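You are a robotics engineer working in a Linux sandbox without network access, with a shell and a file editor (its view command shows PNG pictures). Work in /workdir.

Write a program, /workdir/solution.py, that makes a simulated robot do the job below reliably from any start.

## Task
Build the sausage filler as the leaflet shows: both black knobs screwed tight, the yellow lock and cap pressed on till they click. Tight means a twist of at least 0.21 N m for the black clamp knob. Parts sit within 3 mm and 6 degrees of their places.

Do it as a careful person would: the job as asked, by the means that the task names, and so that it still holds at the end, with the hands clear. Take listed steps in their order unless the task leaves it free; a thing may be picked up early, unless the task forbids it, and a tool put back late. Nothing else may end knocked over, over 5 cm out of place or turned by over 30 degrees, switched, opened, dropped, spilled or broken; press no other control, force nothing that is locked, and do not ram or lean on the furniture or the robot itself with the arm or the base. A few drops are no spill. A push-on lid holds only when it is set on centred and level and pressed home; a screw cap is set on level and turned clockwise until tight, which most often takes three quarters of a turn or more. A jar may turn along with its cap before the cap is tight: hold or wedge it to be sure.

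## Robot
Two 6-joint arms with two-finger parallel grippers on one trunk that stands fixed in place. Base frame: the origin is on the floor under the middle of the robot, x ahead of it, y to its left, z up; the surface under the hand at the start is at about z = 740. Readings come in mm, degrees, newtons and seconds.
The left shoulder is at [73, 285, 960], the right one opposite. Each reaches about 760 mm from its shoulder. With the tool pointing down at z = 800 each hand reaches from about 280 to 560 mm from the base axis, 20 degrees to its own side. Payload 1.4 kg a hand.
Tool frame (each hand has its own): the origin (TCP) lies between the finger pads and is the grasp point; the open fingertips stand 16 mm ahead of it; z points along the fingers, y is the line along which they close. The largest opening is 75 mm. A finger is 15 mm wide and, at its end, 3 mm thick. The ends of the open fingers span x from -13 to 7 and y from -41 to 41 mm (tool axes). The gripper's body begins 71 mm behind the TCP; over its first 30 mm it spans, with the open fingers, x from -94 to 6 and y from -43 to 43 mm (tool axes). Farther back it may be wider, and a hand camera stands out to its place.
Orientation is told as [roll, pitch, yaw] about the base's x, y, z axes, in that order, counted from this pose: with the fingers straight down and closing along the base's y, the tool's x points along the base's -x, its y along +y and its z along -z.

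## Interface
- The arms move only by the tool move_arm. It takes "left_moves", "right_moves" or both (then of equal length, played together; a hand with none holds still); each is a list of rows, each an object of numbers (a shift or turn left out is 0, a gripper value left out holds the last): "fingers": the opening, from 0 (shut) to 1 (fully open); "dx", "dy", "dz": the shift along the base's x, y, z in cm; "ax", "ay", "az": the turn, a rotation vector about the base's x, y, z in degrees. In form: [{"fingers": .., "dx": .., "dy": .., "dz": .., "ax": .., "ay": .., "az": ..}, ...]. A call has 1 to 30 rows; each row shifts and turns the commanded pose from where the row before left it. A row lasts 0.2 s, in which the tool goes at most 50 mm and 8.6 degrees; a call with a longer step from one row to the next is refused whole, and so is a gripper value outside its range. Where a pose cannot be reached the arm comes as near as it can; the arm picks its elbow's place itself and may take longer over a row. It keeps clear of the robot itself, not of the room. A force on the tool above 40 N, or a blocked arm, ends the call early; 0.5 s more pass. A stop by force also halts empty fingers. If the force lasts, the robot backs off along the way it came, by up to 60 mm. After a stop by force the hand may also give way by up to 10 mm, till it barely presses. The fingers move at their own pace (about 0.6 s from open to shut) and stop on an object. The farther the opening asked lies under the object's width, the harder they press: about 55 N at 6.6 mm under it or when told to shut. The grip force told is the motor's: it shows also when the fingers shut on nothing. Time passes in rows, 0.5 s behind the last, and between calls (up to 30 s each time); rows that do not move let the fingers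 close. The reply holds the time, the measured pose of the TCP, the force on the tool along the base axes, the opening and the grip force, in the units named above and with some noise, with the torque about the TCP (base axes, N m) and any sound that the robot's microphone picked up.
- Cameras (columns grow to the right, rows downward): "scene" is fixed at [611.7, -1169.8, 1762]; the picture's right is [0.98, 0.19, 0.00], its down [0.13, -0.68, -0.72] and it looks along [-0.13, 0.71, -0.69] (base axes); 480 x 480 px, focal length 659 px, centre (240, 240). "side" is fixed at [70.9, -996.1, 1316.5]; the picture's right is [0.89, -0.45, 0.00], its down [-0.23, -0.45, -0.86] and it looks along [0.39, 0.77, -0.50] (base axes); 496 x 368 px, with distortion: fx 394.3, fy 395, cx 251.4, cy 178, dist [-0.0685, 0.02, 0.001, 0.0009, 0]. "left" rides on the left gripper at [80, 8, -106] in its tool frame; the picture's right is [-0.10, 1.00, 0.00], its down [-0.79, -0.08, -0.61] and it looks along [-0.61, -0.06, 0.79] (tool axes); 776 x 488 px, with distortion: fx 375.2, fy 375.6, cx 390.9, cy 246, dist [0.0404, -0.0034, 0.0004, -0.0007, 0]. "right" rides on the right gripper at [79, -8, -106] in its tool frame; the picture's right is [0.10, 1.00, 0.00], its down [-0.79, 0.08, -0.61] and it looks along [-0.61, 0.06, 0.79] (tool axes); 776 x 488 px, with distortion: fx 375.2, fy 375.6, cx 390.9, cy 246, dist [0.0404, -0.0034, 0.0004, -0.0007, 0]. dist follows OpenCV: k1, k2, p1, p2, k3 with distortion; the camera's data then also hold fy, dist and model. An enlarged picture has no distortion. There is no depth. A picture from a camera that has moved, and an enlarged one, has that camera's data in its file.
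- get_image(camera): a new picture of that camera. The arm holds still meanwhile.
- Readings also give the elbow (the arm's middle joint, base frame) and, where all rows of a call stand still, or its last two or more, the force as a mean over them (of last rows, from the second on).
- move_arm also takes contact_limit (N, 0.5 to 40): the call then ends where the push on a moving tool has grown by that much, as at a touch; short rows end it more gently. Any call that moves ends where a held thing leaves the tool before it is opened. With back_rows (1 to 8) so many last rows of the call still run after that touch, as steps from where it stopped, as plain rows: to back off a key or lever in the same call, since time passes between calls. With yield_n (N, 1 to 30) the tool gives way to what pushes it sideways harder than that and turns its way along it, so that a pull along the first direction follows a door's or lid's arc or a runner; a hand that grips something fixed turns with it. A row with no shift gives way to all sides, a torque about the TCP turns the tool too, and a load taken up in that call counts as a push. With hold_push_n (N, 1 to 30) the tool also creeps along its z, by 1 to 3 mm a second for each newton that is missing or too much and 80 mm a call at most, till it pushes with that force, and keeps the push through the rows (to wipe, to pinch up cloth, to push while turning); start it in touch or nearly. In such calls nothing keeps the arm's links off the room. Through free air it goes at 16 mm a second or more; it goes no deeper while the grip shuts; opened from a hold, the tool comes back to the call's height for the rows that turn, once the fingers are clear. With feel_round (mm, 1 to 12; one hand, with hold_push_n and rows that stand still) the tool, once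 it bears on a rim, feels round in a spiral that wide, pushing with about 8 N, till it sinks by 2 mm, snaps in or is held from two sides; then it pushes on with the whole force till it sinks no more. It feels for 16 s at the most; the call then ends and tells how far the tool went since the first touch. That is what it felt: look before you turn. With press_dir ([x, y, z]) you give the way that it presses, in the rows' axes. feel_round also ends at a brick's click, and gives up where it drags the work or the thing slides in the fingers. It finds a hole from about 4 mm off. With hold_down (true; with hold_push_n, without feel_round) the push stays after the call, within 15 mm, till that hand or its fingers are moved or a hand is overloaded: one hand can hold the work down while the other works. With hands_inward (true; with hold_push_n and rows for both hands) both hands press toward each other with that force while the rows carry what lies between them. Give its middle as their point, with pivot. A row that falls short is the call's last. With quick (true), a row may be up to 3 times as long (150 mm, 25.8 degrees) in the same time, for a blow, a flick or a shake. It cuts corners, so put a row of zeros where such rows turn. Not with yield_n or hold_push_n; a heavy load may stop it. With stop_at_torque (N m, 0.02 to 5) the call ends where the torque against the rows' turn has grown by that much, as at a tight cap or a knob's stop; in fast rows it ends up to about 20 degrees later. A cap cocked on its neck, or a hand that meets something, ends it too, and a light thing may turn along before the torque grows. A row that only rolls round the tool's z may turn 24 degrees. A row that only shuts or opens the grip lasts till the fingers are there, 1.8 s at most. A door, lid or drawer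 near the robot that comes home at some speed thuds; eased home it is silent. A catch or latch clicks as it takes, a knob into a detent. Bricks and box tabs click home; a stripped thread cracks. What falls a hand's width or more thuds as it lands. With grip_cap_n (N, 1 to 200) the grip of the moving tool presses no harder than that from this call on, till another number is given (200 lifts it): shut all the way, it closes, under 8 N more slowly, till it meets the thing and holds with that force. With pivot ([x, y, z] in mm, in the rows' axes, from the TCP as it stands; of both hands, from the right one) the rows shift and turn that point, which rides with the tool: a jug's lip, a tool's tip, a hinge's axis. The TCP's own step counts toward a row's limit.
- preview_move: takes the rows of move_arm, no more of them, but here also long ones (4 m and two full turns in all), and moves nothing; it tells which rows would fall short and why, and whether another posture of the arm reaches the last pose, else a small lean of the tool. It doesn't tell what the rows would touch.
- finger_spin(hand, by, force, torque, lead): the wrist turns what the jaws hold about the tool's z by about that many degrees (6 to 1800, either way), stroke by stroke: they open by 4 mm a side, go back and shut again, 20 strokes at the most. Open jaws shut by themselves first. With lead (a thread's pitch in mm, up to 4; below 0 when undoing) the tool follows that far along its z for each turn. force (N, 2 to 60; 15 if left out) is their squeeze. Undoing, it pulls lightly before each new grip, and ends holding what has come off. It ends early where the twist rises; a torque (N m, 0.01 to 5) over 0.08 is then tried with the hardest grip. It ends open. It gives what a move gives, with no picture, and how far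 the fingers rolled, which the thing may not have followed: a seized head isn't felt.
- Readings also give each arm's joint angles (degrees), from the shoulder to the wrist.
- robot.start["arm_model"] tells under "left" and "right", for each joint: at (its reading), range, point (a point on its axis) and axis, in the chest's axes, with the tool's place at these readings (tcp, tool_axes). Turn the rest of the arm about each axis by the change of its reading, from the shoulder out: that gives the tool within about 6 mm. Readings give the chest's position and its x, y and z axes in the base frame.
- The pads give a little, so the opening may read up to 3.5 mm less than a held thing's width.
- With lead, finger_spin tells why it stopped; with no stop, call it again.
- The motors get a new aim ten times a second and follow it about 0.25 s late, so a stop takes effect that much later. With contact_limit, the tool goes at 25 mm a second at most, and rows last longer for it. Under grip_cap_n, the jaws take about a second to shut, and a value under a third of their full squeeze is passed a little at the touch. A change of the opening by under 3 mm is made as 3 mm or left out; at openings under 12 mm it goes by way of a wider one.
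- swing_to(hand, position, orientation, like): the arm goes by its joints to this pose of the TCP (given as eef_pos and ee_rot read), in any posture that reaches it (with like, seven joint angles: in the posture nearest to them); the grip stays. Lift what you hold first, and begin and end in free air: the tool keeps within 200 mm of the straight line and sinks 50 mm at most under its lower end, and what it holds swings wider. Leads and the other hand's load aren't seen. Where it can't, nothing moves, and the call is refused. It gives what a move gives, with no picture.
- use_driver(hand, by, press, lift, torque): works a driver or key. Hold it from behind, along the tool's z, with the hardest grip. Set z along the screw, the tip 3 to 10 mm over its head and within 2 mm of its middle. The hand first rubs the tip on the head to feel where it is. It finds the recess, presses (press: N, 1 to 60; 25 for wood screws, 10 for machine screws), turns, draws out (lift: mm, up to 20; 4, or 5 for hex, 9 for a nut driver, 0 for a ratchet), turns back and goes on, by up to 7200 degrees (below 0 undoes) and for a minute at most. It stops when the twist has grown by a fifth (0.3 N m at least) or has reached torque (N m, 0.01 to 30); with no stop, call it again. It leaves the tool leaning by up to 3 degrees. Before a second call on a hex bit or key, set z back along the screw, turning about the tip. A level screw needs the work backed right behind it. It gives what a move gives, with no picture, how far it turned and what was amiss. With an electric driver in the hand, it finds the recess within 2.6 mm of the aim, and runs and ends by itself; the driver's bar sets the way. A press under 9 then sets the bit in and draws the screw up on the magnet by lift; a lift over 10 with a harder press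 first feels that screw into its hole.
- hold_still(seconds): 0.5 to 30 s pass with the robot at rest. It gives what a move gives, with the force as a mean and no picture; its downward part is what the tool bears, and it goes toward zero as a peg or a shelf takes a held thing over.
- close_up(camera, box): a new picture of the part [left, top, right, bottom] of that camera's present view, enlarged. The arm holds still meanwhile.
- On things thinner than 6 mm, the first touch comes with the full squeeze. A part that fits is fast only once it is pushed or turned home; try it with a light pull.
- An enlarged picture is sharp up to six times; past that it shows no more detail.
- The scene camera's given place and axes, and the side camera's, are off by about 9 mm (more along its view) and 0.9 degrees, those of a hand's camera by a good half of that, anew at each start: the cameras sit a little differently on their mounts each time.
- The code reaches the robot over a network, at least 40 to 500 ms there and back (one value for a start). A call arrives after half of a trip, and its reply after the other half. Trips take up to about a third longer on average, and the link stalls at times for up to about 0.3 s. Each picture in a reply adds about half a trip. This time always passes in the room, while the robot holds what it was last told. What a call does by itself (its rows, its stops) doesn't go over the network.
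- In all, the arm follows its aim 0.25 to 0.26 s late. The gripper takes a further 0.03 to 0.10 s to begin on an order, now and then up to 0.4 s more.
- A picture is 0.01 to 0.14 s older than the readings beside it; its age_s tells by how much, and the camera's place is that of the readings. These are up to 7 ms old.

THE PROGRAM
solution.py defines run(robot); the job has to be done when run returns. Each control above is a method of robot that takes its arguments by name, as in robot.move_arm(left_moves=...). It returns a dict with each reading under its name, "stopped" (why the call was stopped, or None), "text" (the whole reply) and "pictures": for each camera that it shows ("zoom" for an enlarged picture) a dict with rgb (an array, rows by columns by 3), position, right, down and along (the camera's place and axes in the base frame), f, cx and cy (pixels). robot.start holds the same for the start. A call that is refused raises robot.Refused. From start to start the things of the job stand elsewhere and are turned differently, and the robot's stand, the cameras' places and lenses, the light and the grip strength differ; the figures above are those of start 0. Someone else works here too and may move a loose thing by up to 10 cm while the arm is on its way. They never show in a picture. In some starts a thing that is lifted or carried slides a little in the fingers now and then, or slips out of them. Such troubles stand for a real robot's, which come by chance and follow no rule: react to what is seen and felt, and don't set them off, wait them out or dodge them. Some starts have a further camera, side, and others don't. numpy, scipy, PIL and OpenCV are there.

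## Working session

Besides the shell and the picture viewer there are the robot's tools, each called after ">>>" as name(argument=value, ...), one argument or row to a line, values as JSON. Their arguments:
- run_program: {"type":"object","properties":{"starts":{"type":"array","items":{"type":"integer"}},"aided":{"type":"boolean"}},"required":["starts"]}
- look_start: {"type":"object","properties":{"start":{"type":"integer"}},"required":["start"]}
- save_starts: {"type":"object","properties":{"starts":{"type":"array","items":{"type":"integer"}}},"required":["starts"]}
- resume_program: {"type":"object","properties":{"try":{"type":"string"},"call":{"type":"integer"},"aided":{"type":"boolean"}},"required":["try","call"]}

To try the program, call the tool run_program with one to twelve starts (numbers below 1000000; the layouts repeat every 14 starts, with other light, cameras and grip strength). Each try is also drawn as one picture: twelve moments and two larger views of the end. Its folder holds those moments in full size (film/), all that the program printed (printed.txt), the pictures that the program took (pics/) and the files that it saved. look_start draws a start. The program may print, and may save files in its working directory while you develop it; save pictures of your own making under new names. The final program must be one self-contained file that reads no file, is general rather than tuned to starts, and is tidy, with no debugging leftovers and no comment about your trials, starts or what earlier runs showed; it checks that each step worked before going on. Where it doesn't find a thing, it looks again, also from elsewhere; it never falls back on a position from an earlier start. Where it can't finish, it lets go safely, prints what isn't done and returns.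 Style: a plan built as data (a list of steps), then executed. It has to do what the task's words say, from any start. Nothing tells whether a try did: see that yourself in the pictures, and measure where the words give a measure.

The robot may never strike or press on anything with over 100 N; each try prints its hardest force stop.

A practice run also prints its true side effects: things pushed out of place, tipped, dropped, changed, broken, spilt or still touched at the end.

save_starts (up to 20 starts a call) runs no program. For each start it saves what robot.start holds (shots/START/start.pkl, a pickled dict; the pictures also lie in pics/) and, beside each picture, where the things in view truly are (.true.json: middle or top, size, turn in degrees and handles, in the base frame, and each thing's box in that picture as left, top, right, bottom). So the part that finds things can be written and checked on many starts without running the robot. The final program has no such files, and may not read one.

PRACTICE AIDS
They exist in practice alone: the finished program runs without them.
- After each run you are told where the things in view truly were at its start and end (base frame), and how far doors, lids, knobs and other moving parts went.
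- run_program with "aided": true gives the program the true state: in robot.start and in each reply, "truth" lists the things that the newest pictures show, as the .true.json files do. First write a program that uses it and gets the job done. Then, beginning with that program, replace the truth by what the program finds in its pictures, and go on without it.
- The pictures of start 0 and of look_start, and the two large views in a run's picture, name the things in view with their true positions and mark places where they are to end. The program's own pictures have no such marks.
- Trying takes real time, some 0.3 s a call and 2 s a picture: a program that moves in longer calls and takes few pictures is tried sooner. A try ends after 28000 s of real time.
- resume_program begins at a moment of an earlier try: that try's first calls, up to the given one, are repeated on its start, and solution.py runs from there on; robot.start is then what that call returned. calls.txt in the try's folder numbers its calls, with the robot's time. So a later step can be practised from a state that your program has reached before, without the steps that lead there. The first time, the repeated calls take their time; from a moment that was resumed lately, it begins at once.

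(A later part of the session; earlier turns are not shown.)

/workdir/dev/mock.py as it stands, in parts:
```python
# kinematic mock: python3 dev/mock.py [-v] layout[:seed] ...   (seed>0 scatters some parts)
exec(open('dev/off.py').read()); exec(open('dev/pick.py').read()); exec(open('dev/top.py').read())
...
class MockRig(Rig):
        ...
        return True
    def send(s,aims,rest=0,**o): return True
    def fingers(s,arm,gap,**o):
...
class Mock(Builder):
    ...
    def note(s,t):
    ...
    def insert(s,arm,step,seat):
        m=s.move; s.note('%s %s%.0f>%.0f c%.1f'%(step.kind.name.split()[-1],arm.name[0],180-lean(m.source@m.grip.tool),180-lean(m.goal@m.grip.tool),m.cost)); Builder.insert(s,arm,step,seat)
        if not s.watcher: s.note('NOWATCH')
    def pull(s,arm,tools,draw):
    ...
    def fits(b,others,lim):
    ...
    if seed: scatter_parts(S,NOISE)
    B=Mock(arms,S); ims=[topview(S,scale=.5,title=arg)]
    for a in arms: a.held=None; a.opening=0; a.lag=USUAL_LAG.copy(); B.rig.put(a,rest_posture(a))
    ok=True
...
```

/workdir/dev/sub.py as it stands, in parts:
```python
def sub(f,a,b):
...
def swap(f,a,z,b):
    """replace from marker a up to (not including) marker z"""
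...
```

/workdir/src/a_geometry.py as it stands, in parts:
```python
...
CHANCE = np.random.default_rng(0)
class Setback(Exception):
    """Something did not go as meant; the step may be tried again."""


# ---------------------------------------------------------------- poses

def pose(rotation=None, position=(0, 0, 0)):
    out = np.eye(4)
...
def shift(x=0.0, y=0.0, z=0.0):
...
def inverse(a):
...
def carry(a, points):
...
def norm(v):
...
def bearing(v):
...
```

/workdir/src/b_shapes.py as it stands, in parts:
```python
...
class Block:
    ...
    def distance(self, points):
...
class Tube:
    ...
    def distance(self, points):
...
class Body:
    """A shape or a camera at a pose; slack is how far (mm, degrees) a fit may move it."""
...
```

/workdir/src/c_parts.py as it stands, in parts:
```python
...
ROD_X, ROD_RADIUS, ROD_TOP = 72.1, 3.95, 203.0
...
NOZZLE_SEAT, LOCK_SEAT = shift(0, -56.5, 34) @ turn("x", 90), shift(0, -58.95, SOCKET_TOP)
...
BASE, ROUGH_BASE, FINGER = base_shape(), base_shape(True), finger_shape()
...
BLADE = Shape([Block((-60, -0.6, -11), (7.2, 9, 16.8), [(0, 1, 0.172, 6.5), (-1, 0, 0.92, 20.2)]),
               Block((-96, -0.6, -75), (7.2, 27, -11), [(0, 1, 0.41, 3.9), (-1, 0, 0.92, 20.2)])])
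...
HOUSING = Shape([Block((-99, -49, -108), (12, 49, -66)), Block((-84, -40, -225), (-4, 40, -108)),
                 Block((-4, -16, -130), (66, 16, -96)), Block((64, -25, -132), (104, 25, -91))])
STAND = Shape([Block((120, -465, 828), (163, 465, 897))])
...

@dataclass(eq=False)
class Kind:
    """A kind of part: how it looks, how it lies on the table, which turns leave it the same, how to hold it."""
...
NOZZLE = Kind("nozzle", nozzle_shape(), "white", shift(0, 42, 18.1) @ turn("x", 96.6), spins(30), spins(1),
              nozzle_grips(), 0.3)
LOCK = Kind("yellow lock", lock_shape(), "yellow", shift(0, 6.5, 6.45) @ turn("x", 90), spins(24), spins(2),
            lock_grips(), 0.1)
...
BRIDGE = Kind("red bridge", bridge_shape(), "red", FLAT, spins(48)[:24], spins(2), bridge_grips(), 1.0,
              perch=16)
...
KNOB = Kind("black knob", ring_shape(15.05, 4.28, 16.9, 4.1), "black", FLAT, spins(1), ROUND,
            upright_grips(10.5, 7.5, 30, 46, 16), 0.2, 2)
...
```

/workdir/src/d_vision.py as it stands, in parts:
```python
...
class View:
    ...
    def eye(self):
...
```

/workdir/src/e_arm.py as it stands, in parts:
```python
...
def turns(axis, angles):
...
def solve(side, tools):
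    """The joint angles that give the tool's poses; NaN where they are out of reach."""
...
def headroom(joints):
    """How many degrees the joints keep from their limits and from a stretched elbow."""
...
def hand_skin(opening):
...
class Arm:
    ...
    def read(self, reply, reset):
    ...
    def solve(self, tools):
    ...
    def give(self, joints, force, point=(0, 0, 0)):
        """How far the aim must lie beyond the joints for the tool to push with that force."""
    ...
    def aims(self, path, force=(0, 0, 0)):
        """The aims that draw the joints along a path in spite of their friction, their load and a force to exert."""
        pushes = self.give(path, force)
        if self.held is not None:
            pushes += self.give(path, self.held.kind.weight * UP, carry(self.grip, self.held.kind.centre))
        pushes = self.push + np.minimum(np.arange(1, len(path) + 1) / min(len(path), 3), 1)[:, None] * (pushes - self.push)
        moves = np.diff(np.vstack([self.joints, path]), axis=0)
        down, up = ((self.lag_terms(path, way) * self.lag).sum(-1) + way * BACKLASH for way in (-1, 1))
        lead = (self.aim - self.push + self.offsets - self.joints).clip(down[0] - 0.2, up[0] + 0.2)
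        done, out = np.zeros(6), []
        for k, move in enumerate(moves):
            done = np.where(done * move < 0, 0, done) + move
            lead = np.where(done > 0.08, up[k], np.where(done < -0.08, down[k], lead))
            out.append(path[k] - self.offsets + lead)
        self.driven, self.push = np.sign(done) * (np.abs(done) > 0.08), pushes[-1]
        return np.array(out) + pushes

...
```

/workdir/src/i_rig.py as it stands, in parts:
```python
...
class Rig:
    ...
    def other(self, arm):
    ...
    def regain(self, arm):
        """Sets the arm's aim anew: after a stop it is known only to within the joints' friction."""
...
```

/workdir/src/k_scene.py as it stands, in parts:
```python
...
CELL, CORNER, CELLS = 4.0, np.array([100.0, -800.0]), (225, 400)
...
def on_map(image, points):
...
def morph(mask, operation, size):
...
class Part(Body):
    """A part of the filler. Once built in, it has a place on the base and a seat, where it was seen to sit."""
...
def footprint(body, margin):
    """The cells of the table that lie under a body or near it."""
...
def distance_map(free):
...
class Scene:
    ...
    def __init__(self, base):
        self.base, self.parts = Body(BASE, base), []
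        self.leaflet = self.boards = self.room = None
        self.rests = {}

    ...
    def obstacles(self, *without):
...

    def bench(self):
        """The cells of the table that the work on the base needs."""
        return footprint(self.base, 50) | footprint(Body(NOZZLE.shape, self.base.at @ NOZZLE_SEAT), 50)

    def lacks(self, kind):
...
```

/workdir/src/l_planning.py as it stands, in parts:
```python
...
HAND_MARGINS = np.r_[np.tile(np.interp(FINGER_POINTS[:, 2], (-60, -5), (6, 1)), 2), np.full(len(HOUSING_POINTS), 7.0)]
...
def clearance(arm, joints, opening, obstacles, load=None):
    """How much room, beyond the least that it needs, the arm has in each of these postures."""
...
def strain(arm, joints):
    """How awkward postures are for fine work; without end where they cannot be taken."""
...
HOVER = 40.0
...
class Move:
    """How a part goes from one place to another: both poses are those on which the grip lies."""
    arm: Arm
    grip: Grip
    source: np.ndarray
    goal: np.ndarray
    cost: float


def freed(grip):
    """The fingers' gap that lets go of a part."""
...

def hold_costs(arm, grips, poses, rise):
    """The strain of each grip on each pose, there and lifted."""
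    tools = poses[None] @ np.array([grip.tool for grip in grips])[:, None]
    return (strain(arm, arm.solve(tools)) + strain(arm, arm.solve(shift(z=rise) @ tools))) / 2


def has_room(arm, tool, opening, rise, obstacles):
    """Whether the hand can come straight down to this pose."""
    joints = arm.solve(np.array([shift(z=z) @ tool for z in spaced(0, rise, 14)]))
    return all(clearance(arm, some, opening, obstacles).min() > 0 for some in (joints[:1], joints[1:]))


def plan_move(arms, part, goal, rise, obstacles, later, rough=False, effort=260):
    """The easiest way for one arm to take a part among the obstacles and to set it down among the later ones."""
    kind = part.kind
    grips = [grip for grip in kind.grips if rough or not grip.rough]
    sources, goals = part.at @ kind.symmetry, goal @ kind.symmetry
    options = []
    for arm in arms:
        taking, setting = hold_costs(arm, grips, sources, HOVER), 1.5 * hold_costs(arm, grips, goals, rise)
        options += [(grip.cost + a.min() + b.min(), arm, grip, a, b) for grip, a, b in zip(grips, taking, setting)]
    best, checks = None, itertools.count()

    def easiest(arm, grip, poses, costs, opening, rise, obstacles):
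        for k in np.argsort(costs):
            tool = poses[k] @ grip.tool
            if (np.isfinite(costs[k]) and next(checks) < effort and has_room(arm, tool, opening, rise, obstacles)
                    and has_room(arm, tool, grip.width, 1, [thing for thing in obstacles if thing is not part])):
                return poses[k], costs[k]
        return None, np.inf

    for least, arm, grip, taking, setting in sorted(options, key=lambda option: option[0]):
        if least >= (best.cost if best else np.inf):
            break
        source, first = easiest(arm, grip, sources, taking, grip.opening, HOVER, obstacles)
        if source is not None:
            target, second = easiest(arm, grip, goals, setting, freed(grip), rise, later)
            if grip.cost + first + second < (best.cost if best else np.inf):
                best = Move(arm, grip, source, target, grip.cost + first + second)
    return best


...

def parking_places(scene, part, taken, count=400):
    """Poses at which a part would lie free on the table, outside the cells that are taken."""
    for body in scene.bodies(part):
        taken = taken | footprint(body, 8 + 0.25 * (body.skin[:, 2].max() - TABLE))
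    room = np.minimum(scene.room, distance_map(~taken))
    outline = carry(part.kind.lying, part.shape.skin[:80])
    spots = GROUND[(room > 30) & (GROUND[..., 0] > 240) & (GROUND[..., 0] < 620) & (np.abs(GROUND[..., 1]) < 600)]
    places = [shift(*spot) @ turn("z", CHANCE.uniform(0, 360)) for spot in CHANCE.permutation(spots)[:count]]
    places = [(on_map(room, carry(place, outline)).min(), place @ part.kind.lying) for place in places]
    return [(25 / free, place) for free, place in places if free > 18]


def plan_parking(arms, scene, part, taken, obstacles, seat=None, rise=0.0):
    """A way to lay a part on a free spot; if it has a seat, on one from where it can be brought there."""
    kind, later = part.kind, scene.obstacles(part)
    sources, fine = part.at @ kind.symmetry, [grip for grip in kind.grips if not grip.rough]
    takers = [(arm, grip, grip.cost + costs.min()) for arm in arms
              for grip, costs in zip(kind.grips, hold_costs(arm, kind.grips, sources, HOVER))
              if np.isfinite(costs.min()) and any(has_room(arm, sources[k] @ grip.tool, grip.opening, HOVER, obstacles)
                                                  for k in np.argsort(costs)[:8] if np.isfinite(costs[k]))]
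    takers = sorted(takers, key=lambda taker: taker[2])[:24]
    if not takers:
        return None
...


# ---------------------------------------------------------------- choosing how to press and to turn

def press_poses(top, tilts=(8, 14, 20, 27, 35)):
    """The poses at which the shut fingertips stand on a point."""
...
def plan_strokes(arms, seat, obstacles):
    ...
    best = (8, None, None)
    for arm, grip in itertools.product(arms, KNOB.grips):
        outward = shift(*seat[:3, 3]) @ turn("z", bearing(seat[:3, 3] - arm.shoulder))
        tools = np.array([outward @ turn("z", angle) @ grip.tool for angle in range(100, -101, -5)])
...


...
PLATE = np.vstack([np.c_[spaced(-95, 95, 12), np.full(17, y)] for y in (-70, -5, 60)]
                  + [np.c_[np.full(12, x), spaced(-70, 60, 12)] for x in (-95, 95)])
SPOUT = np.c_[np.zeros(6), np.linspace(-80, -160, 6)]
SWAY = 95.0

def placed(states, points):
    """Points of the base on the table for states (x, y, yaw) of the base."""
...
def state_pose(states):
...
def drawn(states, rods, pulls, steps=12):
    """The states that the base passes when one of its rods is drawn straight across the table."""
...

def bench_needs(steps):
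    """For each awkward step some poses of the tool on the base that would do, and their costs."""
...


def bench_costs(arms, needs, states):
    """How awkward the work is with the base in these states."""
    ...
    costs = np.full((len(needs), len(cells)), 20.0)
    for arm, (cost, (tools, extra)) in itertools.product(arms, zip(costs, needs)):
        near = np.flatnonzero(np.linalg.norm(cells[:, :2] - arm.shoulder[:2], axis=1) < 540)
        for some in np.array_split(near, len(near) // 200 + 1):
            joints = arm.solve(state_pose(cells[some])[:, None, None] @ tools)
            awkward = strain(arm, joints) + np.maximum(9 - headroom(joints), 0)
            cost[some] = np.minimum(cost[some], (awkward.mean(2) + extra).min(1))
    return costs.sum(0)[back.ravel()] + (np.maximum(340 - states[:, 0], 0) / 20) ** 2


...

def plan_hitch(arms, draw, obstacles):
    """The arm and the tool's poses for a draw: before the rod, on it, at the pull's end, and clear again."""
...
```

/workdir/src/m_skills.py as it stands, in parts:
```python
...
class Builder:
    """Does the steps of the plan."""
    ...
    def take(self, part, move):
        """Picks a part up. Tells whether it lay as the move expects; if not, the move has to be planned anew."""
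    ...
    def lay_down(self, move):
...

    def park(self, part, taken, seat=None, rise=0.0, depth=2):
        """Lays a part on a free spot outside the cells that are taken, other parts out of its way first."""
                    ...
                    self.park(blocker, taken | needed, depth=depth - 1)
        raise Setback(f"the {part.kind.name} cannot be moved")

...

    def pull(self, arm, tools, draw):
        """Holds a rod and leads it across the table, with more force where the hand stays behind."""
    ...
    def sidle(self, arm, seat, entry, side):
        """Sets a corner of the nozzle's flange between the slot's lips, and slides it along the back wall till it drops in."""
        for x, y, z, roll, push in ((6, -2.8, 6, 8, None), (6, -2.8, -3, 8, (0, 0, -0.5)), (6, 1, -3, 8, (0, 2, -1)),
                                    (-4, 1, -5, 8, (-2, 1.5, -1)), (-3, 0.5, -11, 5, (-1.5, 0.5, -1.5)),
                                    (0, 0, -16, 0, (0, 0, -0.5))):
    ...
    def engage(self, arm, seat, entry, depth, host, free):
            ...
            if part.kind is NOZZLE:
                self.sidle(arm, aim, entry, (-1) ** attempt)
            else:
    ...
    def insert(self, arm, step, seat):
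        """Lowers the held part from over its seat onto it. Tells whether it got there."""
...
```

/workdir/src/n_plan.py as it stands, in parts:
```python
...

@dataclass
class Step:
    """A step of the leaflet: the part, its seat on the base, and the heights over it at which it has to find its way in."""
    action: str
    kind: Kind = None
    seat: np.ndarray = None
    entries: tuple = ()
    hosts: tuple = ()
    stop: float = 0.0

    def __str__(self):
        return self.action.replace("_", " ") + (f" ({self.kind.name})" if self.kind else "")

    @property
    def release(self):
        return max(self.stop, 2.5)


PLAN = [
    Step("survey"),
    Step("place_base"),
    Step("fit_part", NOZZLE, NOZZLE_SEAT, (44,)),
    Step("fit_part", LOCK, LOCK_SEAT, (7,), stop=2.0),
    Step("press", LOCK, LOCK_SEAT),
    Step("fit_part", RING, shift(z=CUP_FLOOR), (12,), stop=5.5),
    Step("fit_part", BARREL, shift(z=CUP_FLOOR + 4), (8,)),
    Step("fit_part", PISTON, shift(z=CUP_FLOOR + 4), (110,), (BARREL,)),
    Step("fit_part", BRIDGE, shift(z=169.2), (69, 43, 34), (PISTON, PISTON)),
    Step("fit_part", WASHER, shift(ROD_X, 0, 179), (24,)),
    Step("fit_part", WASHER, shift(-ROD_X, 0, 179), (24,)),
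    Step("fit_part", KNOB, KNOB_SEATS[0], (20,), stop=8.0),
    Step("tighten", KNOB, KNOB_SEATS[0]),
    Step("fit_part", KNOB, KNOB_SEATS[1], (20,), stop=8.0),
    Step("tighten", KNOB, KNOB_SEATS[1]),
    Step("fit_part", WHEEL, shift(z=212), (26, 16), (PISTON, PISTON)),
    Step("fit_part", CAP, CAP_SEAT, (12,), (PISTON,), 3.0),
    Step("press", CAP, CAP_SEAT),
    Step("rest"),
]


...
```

View /tmp/m.png

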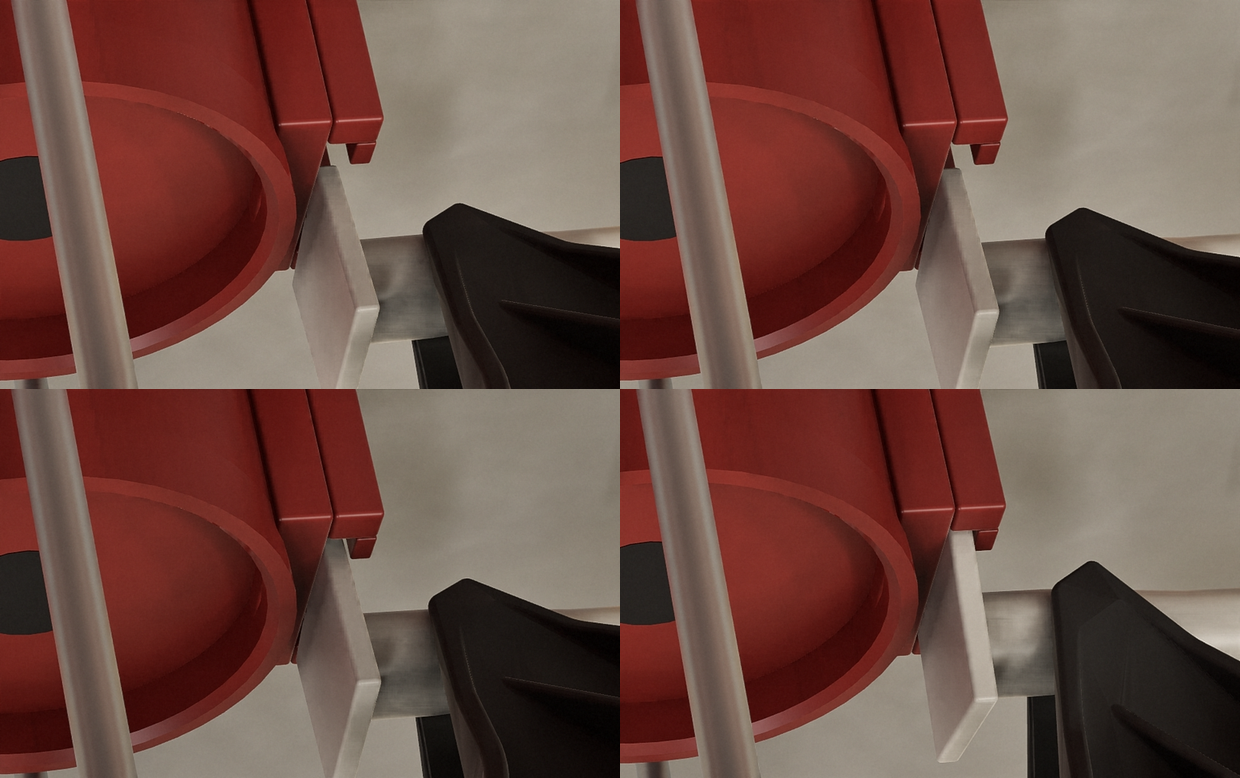

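```bash
cd /workdir && cat src/b_shapes.py | sed -n 1,171p | grep -n "^class\|^def\|    def" ; sed -n '/^class Body/,/^def around/p' src/b_shapes.py; cat dev/top.py | head -40; cat src/j_survey.py
```

```text
3:def spaced(low, high, step=6.5):
7:class Block:
10:    def __init__(self, low, high, cuts=()):
18:    def distance(self, points):
21:    def skin(self, step=6.5):
25:    def hides(self, eye, points):
34:class Tube:
37:    def __init__(self, radius, bottom, top, bore=0.0, at=(0, 0)):
42:    def distance(self, points):
47:    def skin(self):
52:    def hides(self, eye, points):
58:        def inside(radius):
65:def line(a, b, count=None, facing=(0, 0, 0)):
73:def circle(radius, z, at=(0, 0), count=None):
79:def outline(corners):
83:def rectangle(x, y, z):
87:def uprights(x, y, bottom, top):
91:def slab(x, y, bottom, top):
95:class Shape:
98:    def __init__(self, solids, edges=(), walls=()):
106:    def skin(self):
110:    def distance(self, points):
113:    def hides(self, eye, points):
116:    def contours(self, eye):
130:class Body:
133:    def __init__(self, shape, at, slack=None):
136:    def distance(self, points):
139:    def gaps(self, points):
149:    def hides(self, eye, points):
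154:    def middle(self):
158:    def skin(self):
162:class Group(Shape):
165:    def __init__(self, members):
169:    def contours(self, eye):
class Body:
    """A shape or a camera at a pose; slack is how far (mm, degrees) a fit may move it."""

    def __init__(self, shape, at, slack=None):
        self.shape, self.at, self.slack = shape, at, slack

    def distance(self, points):
        return self.shape.distance(carry(inverse(self.at), points))

    def gaps(self, points):
        """The distances of points, taken as 90 where they are plainly greater."""
        gaps = np.full(len(points), 90.0)
        corners = carry(self.at, list(itertools.product(*zip(self.shape.low, self.shape.high))))
        near = np.flatnonzero(np.abs(points[:, 0] - corners[:, 0].mean()) < np.ptp(corners[:, 0]) / 2 + 75)
        near = near[((points[near] > corners.min(0) - 75) & (points[near] < corners.max(0) + 75)).all(1)]
        if len(near):
            gaps[near] = self.distance(points[near])
        return gaps

    def hides(self, eye, points):
        back = inverse(self.at)
        return self.shape.hides(carry(back, eye), carry(back, points))

    @property
    def middle(self):
        return carry(self.at, self.shape.middle)

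    @property
    def skin(self):
        return carry(self.at, self.shape.skin)


class Group(Shape):
    """Bodies that move as one shape."""

    def __init__(self, members):
        self.solids = members
        self.middle, self.reach = members[0].middle, members[0].shape.reach + 50

    def contours(self, eye):
        found = [(body.shape.contours(carry(inverse(body.at), eye)), body.at) for body in self.solids]
        return np.vstack([np.c_[carry(at, edges[:, :3]), edges[:, 3:6] @ at[:3, :3].T] for edges, at in found])
def topview(S,arms=None,extra=(),scale=0.55,title=''):
    im=np.full((CELLS[1],CELLS[0],3),235,np.uint8); im[S.room<0]=(190,190,190); im[S.boards.away<0]=(200,170,110)
    im=cv2.resize(im,None,fx=CELL*scale,fy=CELL*scale,interpolation=cv2.INTER_NEAREST)
    px=lambda p:np.rint((np.asarray(p)[...,:2]-CORNER+2)*scale).astype(np.int32)
    C=dict(white=(255,255,255),yellow=(240,210,0),blue=(0,60,230),red=(200,0,0),black=(20,20,20))
    for b in (*S.rests.values(),S.base,*S.parts):
        col=C[b.kind.hue] if hasattr(b,'kind') else (170,40,40) if b is S.base else (200,170,110)
        h=cv2.convexHull(px(b.skin)); cv2.fillConvexPoly(im,h,col); cv2.polylines(im,[h],True,(0,0,0))
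        if getattr(b,'kind',0) in (PISTON,): cv2.circle(im,tuple(px(b.middle).tolist()),3,(0,0,0),-1)
    cv2.line(im,*[tuple(px(carry(S.base.at,p)).tolist()) for p in ((0,0,0),(0,-150,0))],(0,0,0),2)
    for pts,col in extra: cv2.polylines(im,[px(pts)],False,col,1)
    for s in (1,-1):
        for r in (430,640): cv2.circle(im,tuple(px((60,300*s)).tolist()),int(r*scale),(0,160,0))
    im=np.ascontiguousarray(im.transpose(1,0,2)[::-1,::-1][int(130*scale):])
    cv2.putText(im,title,(4,14),0,.5,(0,0,0)); return im


# ---------------------------------------------------------------- the first look round

SURVEY = ((35, 220, 0, -45), (35, 400, 7, 45), (10, 440, 12, 45), (0, 330, 4, 0), (-10, 440, 12, -45),
          (-35, 400, 7, -45), (-35, 220, 0, 45))
CLEAR_HEIGHT = 972.0


def around(point, size):
    return np.asarray(point) + size * np.array(list(itertools.product((-1, 1), repeat=3)))


def vantages(arm, point, distances, tilts, count=2500):
    """Postures from which the hand's camera has the point in view, clear of the fingers."""
    turned = (turns(2, CHANCE.uniform(-110, 110, count)) @ turns(1, -CHANCE.uniform(*tilts, count))
              @ FINGERS_DOWN[:3, :3] @ turns(0, CHANCE.uniform(-25, 25, count)))
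    ray = arm.mount[:3, :3] @ (0, -0.29, 0.96)
    tools = np.tile(np.eye(4), (count, 1, 1))
    tools[:, :3, :3] = turned
    tools[:, :3, 3] = point - turned @ arm.mount[:3, 3] - CHANCE.uniform(*distances, (count, 1)) * (turned @ ray)
    joints = arm.solve(tools)
    return joints[(headroom(joints) > 10) & (tools[:, 0, 3] > 240) & (tools[:, 1, 3] * arm.side > -150)]


def stays_high(arm, goal):
    tools = arm.tools(np.linspace(arm.joints, goal, 9))
    lowest = (tools[:, 2:3, :3] @ hand_skin(arm.opening)[::5].T + tools[:, 2:3, 3:]).min((1, 2))
    return lowest[-1] > CLEAR_HEIGHT and lowest.min() > min(CLEAR_HEIGHT - 15, lowest[0] - 1)


def rest_posture(arm):
    return arm.posture(45 * arm.side, 230, 6, -30 * arm.side, 1030)


def measure_cameras(rig):
    """Finds where each camera sits on its hand, and shuts the fingers out of its way."""
    pictures = {arm: [] for arm in rig.arms}
    for posture in ((0, 230, -3, 0), (10, 300, 2, 0), SURVEY[0]):
        rig.swing({arm: arm.posture(*posture) for arm in rig.arms})
        for arm in rig.arms:
            pictures[arm].append(rig.picture(arm))
    for arm in rig.arms:
        fit_mount(arm, pictures[arm])
        rig.fingers(arm, 0)


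def sweep(rig, offset=0.0, height=990.0):
    """Pictures of the whole table, each with its arm and that arm's readings."""
    shots = []
    for swing, radius, tilt, twist in SURVEY:
        rig.swing({arm: arm.posture(swing + offset, radius, tilt + (height - 990) / 4.5, twist, height) for arm in rig.arms})
        pictures = [rig.picture(arm) for arm in rig.arms]
        shots += [(arm, arm.sensed, picture) for arm, picture in zip(rig.arms, pictures)]
    rig.swing({arm: rest_posture(arm) for arm in rig.arms})
    return shots


def view_of(shot):
    arm, sensed, picture = shot
    then = copy.copy(arm)
    then.sensed, then.opening = sensed, 0.0
    return then.view(picture)


def levelled(at):
    return shift(*at[:2, 3], TABLE) @ turn("z", bearing(at[:, 0]))


def spot_base(shots, shape=BASE):
    """The base's pose: that of the largest red patch that turns out to have its shape."""
    patches = []
    for k, shot in enumerate(shots):
        view = view_of(shot)
        _, _, stats, middles = cv2.connectedComponentsWithStats(hue_mask(view, "red").astype(np.uint8))
        for area, ray in zip(stats[1:, cv2.CC_STAT_AREA], view.rays(middles[1:])):
            depth = (TABLE + 35 - view.eye[2]) / min(ray[2], -1e-6)
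            if depth < 700 and area * (depth / view.focal[0]) ** 2 > 5000:
                patches.append((area * depth, k, (view.eye + depth * ray)[:2]))
    for _, k, spot in sorted(patches, key=lambda patch: -patch[0])[:8]:
        view = view_of(shots[k])
        support, camera = sight_base(view, spot, shape)
        if support > 0.6:
            return levelled(view.camera.at @ inverse(camera))
    raise Setback("the base is not to be seen")


def calibrate_on_base(rig, spot):
    """Looks at the base from many postures to learn the arms' errors. Gives the base's pose."""
    middle, sightings = np.r_[spot, TABLE + 50], []
    for arm in rig.arms:
        choices, used, good = vantages(arm, middle, (280, 600), (-45, 25)), [arm.joints], 0
        for _ in range(8):
            novelty = np.min([np.linalg.norm((choices - q) * (1, 1, 0.5, 1, 1.5, 0.7), axis=1) for q in used], 0)
            goal = next((choices[k] for k in np.argsort(-novelty) if stays_high(arm, choices[k])), None)
            if goal is None or good == 4:
                break
            used.append(goal)
            rig.swing({arm: goal})
            support, camera = sight_base(rig.look(arm, around(middle, 85)), spot)
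            if support > 0.74:
                sightings.append((arm, arm.sensed, camera))
                good += 1
        if good < 2:
            raise Setback(f"the {arm.name} hand's camera cannot make out the base")
        rig.swing({arm: arm.posture(0, 280, 8, 0, 1020)})
        rig.swing({arm: rest_posture(arm)})
    return calibrate(rig.arms, [sightings])[0]
```

```bash
cd /workdir && cp -r src /tmp/src_bak3 && python3 - <<'E'
exec(open('dev/sub.py').read())
L='src/l_planning.py'
swap(L,'def hold_costs(','def has_room(','''def hold_costs(arm, holds, poses, rise):
    """The strain of each of the tool's poses on a part for each of the part's poses, there and lifted."""
    tools = poses[None] @ np.array(holds)[:, None]
    return (strain(arm, arm.solve(tools)) + strain(arm, arm.solve(shift(z=rise) @ tools))) / 2


''')
swap(L,'def plan_move(','def parking_places(','''def can_take(arm, grip, part, source, obstacles):
    """Whether the hand has room to come down on a part and to shut, and the part to turn square in it."""
    tool, others = source @ grip.approach, [thing for thing in obstacles if thing is not part]
    if not has_room(arm, tool, grip.opening, HOVER, [part, *others]) or not has_room(arm, tool, grip.width, 1, others):
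        return False
    turned = carry(tool @ inverse(grip.tool), part.shape.skin)
    return grip.skew is None or all(thing.gaps(turned).min() > min(4, thing.gaps(part.skin).min() - 1) for thing in others)


def takers(arms, part, obstacles):
    """The arms and grips that can take a part among the obstacles, easiest first, each with its cost."""
    grips, sources = part.kind.grips, part.at @ part.kind.symmetry
    options = [(arm, grip, grip.cost + costs) for arm in arms
               for grip, costs in zip(grips, hold_costs(arm, [grip.approach for grip in grips], sources, HOVER))]
    for arm, grip, costs in sorted(options, key=lambda option: option[2].min()):
        for k in np.argsort(costs)[:np.isfinite(costs).sum()]:
            if can_take(arm, grip, part, sources[k], obstacles):
                yield arm, grip, costs[k]
                break


def plan_move(arms, part, goal, rise, obstacles, later, rough=False, effort=400):
    """The easiest way for one arm to take a part among the obstacles and to set it down among the later ones."""
    kind = part.kind
    grips = [grip for grip in kind.grips if rough or not grip.rough]
    sources, goals = part.at @ kind.symmetry, goal @ kind.symmetry
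    options = []
    for arm in arms:
        taking = hold_costs(arm, [grip.approach for grip in grips], sources, HOVER)
        setting = 1.5 * hold_costs(arm, [grip.tool for grip in grips], goals, rise)
        options += [(grip.cost + a.min() + b.min(), arm, grip, a, b) for grip, a, b in zip(grips, taking, setting)]
    best, checks = None, itertools.count()

    def easiest(poses, costs, fits):
        return next(((poses[k], costs[k]) for k in np.argsort(costs)[:np.isfinite(costs).sum()]
                     if next(checks) < effort and fits(poses[k])), (None, np.inf))

    for least, arm, grip, taking, setting in sorted(options, key=lambda option: option[0]):
        if least >= (best.cost if best else np.inf):
            break
        source, first = easiest(sources, taking, lambda at: can_take(arm, grip, part, at, obstacles))
        if source is not None:
            target, second = easiest(goals, setting, lambda at: all(
                has_room(arm, at @ grip.tool, gap, height, later) for gap, height in ((freed(grip), rise), (grip.width, 1))))
            if grip.cost + first + second < (best.cost if best else np.inf):
                best = Move(arm, grip, source, target, grip.cost + first + second)
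    return best


def in_the_way(move, rise, parts):
    """Those of the parts that leave no room for a move, and the cells of the table that it needs."""
    arm, grip, taken = move.arm, move.grip, Body(move.shape, move.source)
    needed = [footprint(Body(shape, tool), 30) for tool in (move.source @ grip.approach, move.goal @ grip.tool)
              for shape in (HOUSING, BLADE)]
    return [part for part in parts if not can_take(arm, grip, taken, move.source, [part])
            or not has_room(arm, move.goal @ grip.tool, freed(grip), rise, [part])], np.any(needed, 0)


@dataclass
class Stage:
    """The filler as it stands before a step, the pose at which the step's part is let go, and the room over it."""
    filler: list
    seat: np.ndarray
    rise: float


def staged(step, base):
    before = itertools.takewhile(lambda other: other is not step, PLAN)
    built = [Body(other.kind.shape, base @ other.seat) for other in before if other.action == "fit_part"]
    return Stage([Body(BASE, base), *built], base @ shift(z=step.release) @ step.seat, step.entries[0] + 14)


def last_fitting(kind):
    return [step for step in PLAN if step.action == "fit_part" and step.kind is kind][-1]


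class Padded:
    """A body with a margin round it."""

    def __init__(self, body, margin):
        self.body, self.margin = body, margin

    def gaps(self, points):
        return self.body.gaps(points) - self.margin


def crowded(arms, scene, base, margin):
    """The loose parts that no hand could take when their turn comes, with the filler being built there."""
    fixed, found = scene.obstacles(scene.base, *scene.parts), []
    for part in scene.loose:
        filler = [Padded(body, margin) for body in staged(last_fitting(part.kind), base).filler]
        if not any(takers(arms, part, [*fixed, *filler])) and any(takers(arms, part, fixed)):
            found.append(part)
    return found


''')
sub(L,'''    grip: Grip
    source: np.ndarray''','''    grip: Grip
    shape: Shape
    source: np.ndarray''')
sub(L,'Move(arm, grip, source, target,','Move(arm, grip, part.shape, source, target,')
swap(L,'def plan_parking(','# ---------------------------------------------------------------- choosing how to press','''def plan_parking(arms, scene, part, taken, obstacles, stage, strict):
    """A way to lay a part on a free spot from where it can be brought to its seat or, unless strict, be taken again."""
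    kind, later = part.kind, scene.obstacles(part)
    then = [*scene.obstacles(part, scene.base, *scene.built), *stage.filler]
    holds = {arm: [] for arm in arms}
    for arm, grip, cost in itertools.islice(takers(arms, part, obstacles), 24):
        holds[arm].append((grip.tool, cost))
    fine = [grip for grip in kind.grips if not grip.rough and grip.skew is None]
    seating = {arm: np.minimum(hold_costs(arm, [grip.tool for grip in fine], stage.seat @ kind.symmetry, stage.rise).min(1), 20)
               + [grip.cost for grip in fine] for arm in arms}
    choices = []
    for cost, place in parking_places(scene, part, taken)[:120 * any(holds.values())]:
        poses = place @ kind.symmetry[::len(kind.symmetry) // 8 + 1]
        there = min((hold_costs(arm, tools, poses, HOVER).min(1) + costs).min()
                    for arm in arms if holds[arm] for tools, costs in [zip(*holds[arm])])
        if np.isfinite(there):
            onward = min((hold_costs(arm, [grip.tool for grip in fine], poses, HOVER).min(1) + seating[arm]).min() for arm in arms)
            choices.append((cost + there + onward + norm((place - part.at)[:3, 3]) / 400, Part(kind, place)))
    choices = [parked for cost, parked in sorted(choices, key=lambda choice: choice[0])[:12] if np.isfinite(cost)]
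    tests = [lambda parked: plan_move(arms, parked, stage.seat, stage.rise, then, then, effort=120),
             lambda parked: not strict and any(takers(arms, parked, then))]
    moves = (test(parked) and plan_move(arms, part, parked.at, HOVER, obstacles, later, True)
             for test in tests for parked in choices)
    return next(filter(None, moves), None)


''')
sub(L,'''    for arm, grip in itertools.product(arms, KNOB.grips):
        outward''','''    for arm, grip in itertools.product(arms, [grip for grip in KNOB.grips if not grip.rough]):
        outward''')
swap(L,'def bench_needs(','def bench_costs(','''@dataclass
class Need:
    """Ways to do an awkward step: the tool's poses on the base, low and lifted, the fingers' gaps and the costs."""
    tools: np.ndarray
    gaps: np.ndarray
    costs: np.ndarray
    filler: list


def bench_needs():
    needs = []
    for step in PLAN:
        if step.action == "press":
            stage, top = staged(last_fitting(step.kind), np.eye(4)), carry(step.seat, (0, 0, step.kind.shape.high[2] + 2))
            ways = [(tool, 0, 15, 0) for tool in press_poses(top, (14,))]
        elif step.kind in (NOZZLE, LOCK, BRIDGE):
            stage = staged(step, np.eye(4))
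            ways = [(stage.seat @ spin @ grip.tool, freed(grip), stage.rise, grip.cost)
                    for grip in step.kind.grips for spin in step.kind.symmetry if not grip.rough and grip.skew is None]
        else:
            continue
        ways = [([tool, shift(z=rise) @ tool], gap, cost) for tool, gap, rise, cost in ways
                if all((body.distance(carry(tool, hand_skin(gap))) > HAND_MARGINS).all() for body in stage.filler)]
        needs.append(Need(*map(np.array, zip(*ways[::len(ways) // 20 + 1])), stage.filler))
    return needs


def unmet(arms, needs, base, obstacles, margin):
    """How many of the needs find no hand that has room for them with the base at this pose."""
    def met(need):
        things = [*(Padded(thing, margin) for thing in (Body(STAND, np.eye(4)), *obstacles)),
                  *(Body(body.shape, base @ body.at) for body in need.filler)]
        return any(np.isfinite(strain(arm, joints)).all() and clearance(arm, joints, gap, things).min() > 0
                   for arm in arms for joints, gap in zip(arm.solve(base @ need.tools), need.gaps))

    return sum(not met(need) for need in needs)


''')
sub(L,'''    for arm, (cost, (tools, extra)) in itertools.product(arms, zip(costs, needs)):''','''    for arm, (cost, need) in itertools.product(arms, zip(costs, needs)):''')
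sub(L,'''[:, None, None] @ tools)
            awkward = strain(arm, joints) + np.maximum(9 - headroom(joints), 0)
            cost[some] = np.minimum(cost[some], (awkward.mean(2) + extra).min(1))''','''[:, None, None] @ need.tools)
            awkward = strain(arm, joints) + np.maximum(9 - headroom(joints), 0)
            cost[some] = np.minimum(cost[some], (awkward.mean(2) + need.costs).min(1))''')
swap(L,'@dataclass\nclass Draw:','def plan_hitch(','''@dataclass
class Draw:
    """One pull on a rod: the poses that the base passes, where it is to end up, and the parts and cells in its way."""
    rod: int
    poses: np.ndarray
    goal: np.ndarray
    in_the_way: list
    swept: np.ndarray


def plan_draws(arms, scene, needs, count=2400):
    """The first pulls of the best ways to draw the base to a better place in one or two pulls, best first."""
    start, fixed = np.r_[scene.base.at[:2, 3], bearing(scene.base.at[:, 0])], scene.obstacles(scene.base, *scene.parts)
    rooms = [scene.room, *(distance_map(~footprint(part, 0)) for part in scene.loose)]
    spare = [min(14, on_map(room, placed(start, PLATE)).min() - 2) for room in rooms]
    stuck = np.array([True, *(not any(takers(arms, part, [*fixed, scene.base])) for part in scene.loose)])

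    def rate_ends(states):
        near = [on_map(room, placed(states, PLATE)).min(1) for room in itertools.compress(rooms[1:], stuck[1:])]
        return bench_costs(arms, needs, states) + np.clip(16 - np.reshape(near, (-1, len(states))) / 6, 0, 10).sum(0)

    def rate(ways):
        states, costs, stages = np.tile(start, (len(ways), 1)), np.zeros(len(ways)), []
        for rods, pulls in zip(ways[:, :, 0].T, ways[:, :, 1:].swapaxes(0, 1)):
            hitch, length = states[:, :2] + rods[:, None] * ROD_X * turns(2, states[:, 2])[:, :2, 0], np.hypot(*pulls.T)
            radii = np.linalg.norm(np.array([hitch, hitch + pulls]) - [[[arm.shoulder[:2]]] for arm in arms], axis=3)
            fine = (np.abs(radii - 500) < 180).all(1).any(0) & (np.abs(length - 150) < 130) & ((hitch + pulls)[:, 0] > 300)
            costs += np.where(length > 0, np.where(fine, 3 + length / 200, np.inf), 0)
            stages.append(drawn(states, rods, pulls))
            states = stages[-1][-1]
        passed = np.vstack(stages)
        plates = placed(passed[1::2], PLATE)
        touched = np.array([on_map(room, plates).min((0, 2)) < least for room, least in zip(rooms, spare)])
        fine = np.isfinite(costs) & ~touched[stuck].any(0)
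        if fine.any():
            costs[fine] += rate_ends(states[fine]) + touched[:, fine].sum(0)
        return np.where(fine, costs, np.inf), passed, touched[1:]

    ways = np.dstack([CHANCE.choice((-1, 1), (count, 2)), CHANCE.normal((-50, 0), 80, (count, 2, 2))])
    ways[::2, 1, 1:] = 0
    for spread in (30, 15, 8):
        best = ways[np.argsort(rate(ways)[0])[:80]]
        ways = np.vstack([best, *(best + CHANCE.normal(0, (0, spread, spread), best.shape) * (best != 0) for _ in range(12))])
    costs, passed, touched = rate(ways)
    idle = rate_ends(start[None])[0] + 20 * unmet(arms, needs, scene.base.at, fixed, 0)
    for k in np.argsort(costs)[:600:4]:
        goal = state_pose(passed[-1, k])
        if costs[k] < idle and costs[k] + 20 * unmet(arms, needs, goal, fixed, 8) < idle:
            swept = np.zeros(CELLS[::-1], np.uint8)
            for plate in (placed(start, PLATE), *placed(passed[:, k], PLATE)):
                cv2.fillConvexPoly(swept, cv2.convexHull(np.rint((plate - CORNER) / CELL).astype(np.int32)), 1)
            yield Draw(ways[k, 0, 0], state_pose(np.vstack([start, passed[2:12:3, k]])), goal,
                       list(itertools.compress(scene.loose, touched[:, k])), morph(swept, cv2.MORPH_DILATE, 15))


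''')
sub(L,'''SPOUT = np.c_[np.zeros(6), np.linspace(-80, -160, 6)]
''','')
K='src/k_scene.py'
sub(K,'''        self.base, self.parts = Body(BASE, base), []
        self.leaflet = self.boards = self.room = None''','''        self.base, self.parts = Body(BASE, base), []
        self.leaflet = self.boards = self.room = self.planned = None''')
sub(K,'''    def bench(self):
        """The cells of the table that the work on the base needs."""
        return footprint(self.base, 50) | footprint(Body(NOZZLE.shape, self.base.at @ NOZZLE_SEAT), 50)
''','''    @property
    def site(self):
        """The base's pose for the work on it."""
        return self.base.at if self.planned is None else self.planned

    def bench(self):
        """The cells of the table that the work on the base needs."""
        return footprint(Body(BASE, self.site), 50) | footprint(Body(NOZZLE.shape, self.site @ NOZZLE_SEAT), 50)
''')
M='src/m_skills.py'
swap(M,'    def park(self','    def pull(self','''    def park(self, part, taken=False, step=None, depth=2):
        """Lays a part on a free spot outside the cells that are taken, other parts out of its way first.

        With a step, the spot must be one from where that step can be done.
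        """
        scene, stage = self.scene, staged(step or last_fitting(part.kind), self.scene.site)
        for _ in range(4):
            others = [other for other in scene.loose if other is not part]
            move = plan_parking(self.arms, scene, part, taken | scene.bench(), scene.obstacles(), stage, step)
            if move and self.take(part, move):
                return self.lay_down(move)
            if not move:
                move = depth and plan_parking(self.arms, scene, part, taken | scene.bench(), scene.obstacles(*others), stage, step)
                if not move:
                    break
                blockers, needed = in_the_way(move, HOVER, others)
                for blocker in blockers:
                    self.park(blocker, taken | needed, depth=depth - 1)
        raise Setback(f"the {part.kind.name} cannot be moved")

    def fetch(self, step):
        """Takes a part for a step in such a way that it can be built in. Gives the move."""
        scene = self.scene

        def easiest(*ignored):
            moves = [(plan_move(self.arms, part, stage.seat, stage.rise, *[scene.obstacles(part, *ignored)] * 2), part)
                     for part in scene.loose if part.kind is step.kind]
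            if not moves:
                raise Setback(f"the {step.kind.name} is not to be seen")
            return min(moves, key=lambda item: item[0].cost if item[0] else np.inf)

        for _ in range(6):
            stage = staged(step, scene.base.at)
            move, part = easiest()
            if move and self.take(part, move):
                return move
            if not move:
                move, part = easiest(*scene.loose)
                others = [other for other in scene.loose if other is not part]
                blockers, needed = in_the_way(move, stage.rise, others) if move else ([], False)
                for blocker in blockers:
                    self.park(blocker, needed)
                if not blockers:
                    self.park(part, step=step)
        raise Setback(f"the {step.kind.name} cannot be taken")

    # ---- making room for the work

    def place_base(self, step):
        """Draws the base by its rods to where the hands can do all steps well, loose parts out of its way first."""
        scene, needs = self.scene, bench_needs()
        for _ in range(5):
            hitches = ((draw, plan_hitch(self.arms, draw, scene.obstacles(scene.base, *draw.in_the_way)))
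                       for draw in plan_draws(self.arms, scene, needs))
            draw = next((draw for draw, hitch in hitches if hitch), None)
            if draw is None:
                break
            scene.planned = draw.goal
            for part in draw.in_the_way:
                self.park(part, draw.swept)
            for part in crowded(self.arms, scene, draw.goal, 12):
                with contextlib.suppress(Stuck):
                    self.park(part, draw.swept)
            hitch = plan_hitch(self.arms, draw, scene.obstacles(scene.base))
            if hitch:
                self.pull(*hitch, draw)
        scene.planned = None

    def clear_bench(self, step):
        """Moves away the loose parts that the growing filler would shut in."""
        for part in crowded(self.arms, self.scene, self.scene.base.at, 4):
            with contextlib.suppress(Stuck):
                self.park(part)

''')
sub(M,'''raise Setback(f"the {part.kind.name} cannot be moved")''','''raise Stuck(f"the {part.kind.name} cannot be moved")''')
sub('src/a_geometry.py','''may be tried again."""
''','''may be tried again."""


class Stuck(Setback):
    """No way was found to move a part; the hands are empty."""
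''')
sub('src/n_plan.py','''    Step("place_base"),
''','''    Step("place_base"),
    Step("clear_bench"),
''')
sub('src/n_plan.py','''@dataclass
class Step''','''@dataclass(eq=False)
class Step''')
sub('src/e_arm.py','''        pushes = self.give(path, force)
''','''        pushes = self.give(path, force, (0, 0, 0) if self.held is None else self.grip[:3, 3])
''')
sub(M,'''(-4, 1, -5, 8, (-2, 1.5, -1)), (-3, 0.5, -11, 5, (-1.5, 0.5, -1.5)),''','''(-5, 1, -5, 8, (-4, 1.5, -1)), (-3, 0.5, -11, 5, (-2.5, 0.5, -1.5)),''')
sub(M,'''                self.sidle(arm, aim, entry, (-1) ** attempt)''','''                outward = np.sign((part.middle - arm.shoulder)[:2] @ self.scene.base.at[:2, 0])
                self.sidle(arm, aim, entry, outward * (-1) ** (attempt + 1))''')
E
python3 - <<'E'
exec(open('/workdir/dev/sub.py').read())
F='dev/mock.py'
sub(F,"    def send(s,aims","    def regain(s,arm): arm.astray=False\n    def send(s,aims")
sub(F,"; Builder.insert(s,arm,step,seat)\n        if not s.watcher: s.note('NOWATCH')","; r=Builder.insert(s,arm,step,seat)\n        if not s.watcher: s.note('NOWATCH')\n        return r")
sub(F,"    B=Mock(arms,S);","    S.planned=None\n    B=Mock(arms,S);")
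sub(F,"a.held=None; a.opening=0;","a.held=None; a.astray=False; a.opening=0;")
E
grep -n "hold_costs\|bench_needs\|Move(" dev/*.py | cut -c1-120; head -c 900 dev/off.py
```

```text
dev/harness.py:91:    if isinstance(x, Move): return 'Move(%s tilt %.0f->%.0f cost %.1f%s)' % (x.arm.name, 180 - lean(x.
dev/off.py:86:        H=hold_costs(arm,grips,src,HOVER)
dev/off.py:99:        H=hold_costs(arm,grips,src,rise); ob=S.obstacles(part)
# offline helpers
import glob, json, pickle, os, sys, time
for f in sorted(glob.glob('/workdir/src/[a-y]_*.py')): exec(compile(open(f).read(),f,'exec'))
np.set_printoptions(precision=2, suppress=True, linewidth=170)
from PIL import Image
def loadpic(stem):
    p=json.load(open(stem+'.json')); p['rgb']=np.array(Image.open(stem+'.png').convert('RGB')); return p
def overlay(view,bodies,others=(),scale=1,rot=True,gain=1.0,box=None):
    im=cv2.resize(np.clip((np.exp(view.tone)-25)*float(gain),0,255).astype(np.uint8),None,fx=scale,fy=scale,interpolation=cv2.INTER_CUBIC)
    for b in bodies:
        t=Trace(view,b,(*bodies,*others))
        if len(t.contours)==0: continue
        for u,v in (t.project()[1]+0.5)*scale-0.5: cv2.circle(im,(int(u*16),int(v*16)),16,(0,255,0),-1,cv2.LINE_AA,4)
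    if box is not None: im=im[int(box[1]*scale):int(box[3]*scale),int(box[0]*scale):int(box[2]*scale)]
    
```

```bash
cd /workdir && export OMP_NUM_THREADS=1 OPENBLAS_NUM_THREADS=1; (timeout 560 python3 dev/mock.py 0 1 2 3 4 5 6 > /tmp/m0.txt 2>&1 &) ; timeout 560 python3 dev/mock.py 7 8 9 10 11 12 13 > /tmp/m1.txt 2>&1; sleep 15; cat /tmp/m0.txt /tmp/m1.txt | cut -c1-700
```

```text
0 OK cpu 36 sim 892: park lock(r 1.9), park cap(r 1.1), pull r 137, @(405,-80|-32), nozzle r33>26 c3.5, lock r26>64 c3.9, ring l18>18 c2.9, barrel l34>34 c3.6, piston l34>34 c3.7, bridge r18>18 c4.4, washer r18>18 c1.8, washer r18>18 c1.4, knob r18>18 c1.8, turn r175, knob r26>26 c2.8, turn l205, wheel r18>18 c2.2, cap r18>18 c1.6
1 FAIL fit part (red bridge) cpu 18 sim 368: park lock(l 3.0), pull l 234, @(423,82|157), nozzle l17>10 c3.4, lock l47>43 c4.8, ring l0>0 c2.7, NOWATCH, barrel l47>47 c4.9, piston l34>34 c3.4, !! THE RED BRIDGE CANNOT BE MOVED.
2 OK cpu 26 sim 893: park knob(r 7.0), nozzle r15>18 c3.2, park lock(l 1.7), lock r28>62 c5.2, ring l34>34 c3.9, barrel r47>47 c4.4, piston r54>54 c5.6, bridge r10>10 c2.2, washer r18>18 c1.5, washer r12>12 c6.7, knob r18>18 c1.5, turn r205, knob r18>18 c1.9, turn r205, wheel r18>18 c1.5, cap r18>18 c1.6
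3 FAIL fit part (yellow lock) cpu 9 sim 105: pull r 21, @(409,-168|-108), nozzle l25>18 c3.8, NOWATCH, !! THE YELLOW LOCK CANNOT BE MOVED.
4 FAIL fit part (red bridge) cpu 22 sim 509: park knob(l 1.5), park lock(r 2.8), park nozzle(l 1.9), park washer(l 1.4), park washer(r 1.2), pull l 258, @(439,89|-23), pull r 30, @(431,114|-28), nozzle l3>10 c2.7, NOWATCH, lock r26>64 c3.3, ring l12>12 c2.6, barrel l26>26 c2.4, piston l47>47 c4.9, !! THE RED BRIDGE CANNOT BE MOVED.
5 FAIL fit part (washer) cpu 27 sim 462: park barrel(l 1.6), pull l 192, @(423,283|176), nozzle l7>0 c2.3, park barrel(l 2.9), lock l42>48 c4.8, ring l12>12 c3.8, barrel l18>18 c2.2, piston l18>18 c1.8, bridge l41>41 c3.8, !! THE WASHER CANNOT BE MOVED.
6 FAIL fit part (washer) cpu 32 sim 611: park lock(l 2.3), park barrel(l 2.0), park piston(l 2.3), pull l 270, @(455,204|117), park nozzle(r 1.6), nozzle l11>18 c2.6, lock l26>64 c4.4, ring l10>10 c1.5, barrel l18>18 c1.4, piston l26>26 c2.0, park bridge(r 2.7), bridge l18>18 c2.5, washer l18>18 c2.1, !! THE WASHER CANNOT BE MOVED.
7 OK cpu 23 sim 839: pull l 64, @(427,-194|-157), nozzle l33>26 c4.9, park lock(l 2.0), lock l26>64 c4.3, ring l34>34 c4.6, barrel r47>47 c5.3, piston l70>70 c11.7, bridge r10>10 c2.5, washer r10>10 c1.3, washer r34>34 c3.8, knob r26>26 c2.6, turn r205, knob r47>47 c5.8, turn r195, wheel r18>18 c1.9, cap r18>18 c1.5
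8 OK cpu 41 sim 926: park nozzle(r 1.4), park washer(r 1.3), park lock(l 2.1), pull r 221, @(377,-73|55), nozzle r3>10 c2.1, lock l26>64 c3.8, ring l10>10 c2.0, barrel l54>54 c6.2, piston l34>34 c2.8, bridge r18>18 c2.7, washer r18>18 c1.9, washer r18>18 c1.2, knob r18>18 c1.9, turn r165, knob r18>18 c2.3, turn r205, wheel r18>18 c1.7, cap r26>26 c2.4
9 OK cpu 32 sim 1004: park knob(r 1.1), park cap(r 1.2), park barrel(r 3.9), park nozzle(r 2.9), park washer(r 1.4), park lock(l 2.4), pull r 130, @(584,-89|-105), pull r 203, @(432,-100|-152), nozzle r17>10 c4.0, NOWATCH, lock l26>64 c3.2, ring l18>18 c3.1, barrel r18>18 c1.7, piston l41>41 c4.3, bridge r34>34 c5.1, washer r18>18 c1.2, washer r26>26 c2.4, knob r18>18 c1.2, turn r205, knob r26>26 c2.5, turn r155, wheel r18>18 c1.9, cap r18>18 c1.7
10 OK cpu 37 sim 965: park knob(r 1.3), park cap(l 1.2), pull l 184, @(376,12|138), park barrel(l 1.9), park lock(l 3.0), nozzle l43>37 c10.6, lock l47>43 c7.7, ring l12>12 c2.7, NOWATCH, barrel l18>18 c1.6, NOWATCH, piston l70>70 c12.2, park bridge(r 7.6), bridge l41>41 c4.0, washer r18>18 c1.6, washer r18>18 c2.2, knob l18>18 c1.6, turn l205, knob r18>18 c1.7, turn r175, wheel r26>26 c4.5, cap l18>18 c1.7
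11 OK cpu 31 sim 964: park knob(r 2.7), pull r 30, @(444,-234|-95), nozzle r17>10 c3.2, park lock(r 7.8), lock r26>64 c3.5, ring r26>26 c2.7, barrel r41>41 c4.0, piston r26>26 c2.0, bridge r12>12 c4.4, washer r18>18 c2.0, washer r10>10 c3.2, knob r18>18 c1.4, turn r205, park knob(r 5.1), knob r18>18 c1.6, turn r205, wheel r18>18 c2.5, cap r18>18 c1.5
12 FAIL fit part (nozzle) cpu 6 sim 61: park barrel(r 1.3), pull r 147, @(422,-169|-128), !! THE NOZZLE CANNOT BE MOVED.
13 FAIL fit part (nozzle) cpu 10 sim 180: park knob(r 1.2), park washer(r 1.3), pull l 190, @(424,-87|148), nozzle l7>0 c3.9, !! THE LEFT HAND CANNOT REACH THERE., park nozzle(l 3.9), nozzle l7>0 c4.2, !! THE LEFT HAND CANNOT REACH THERE.
```

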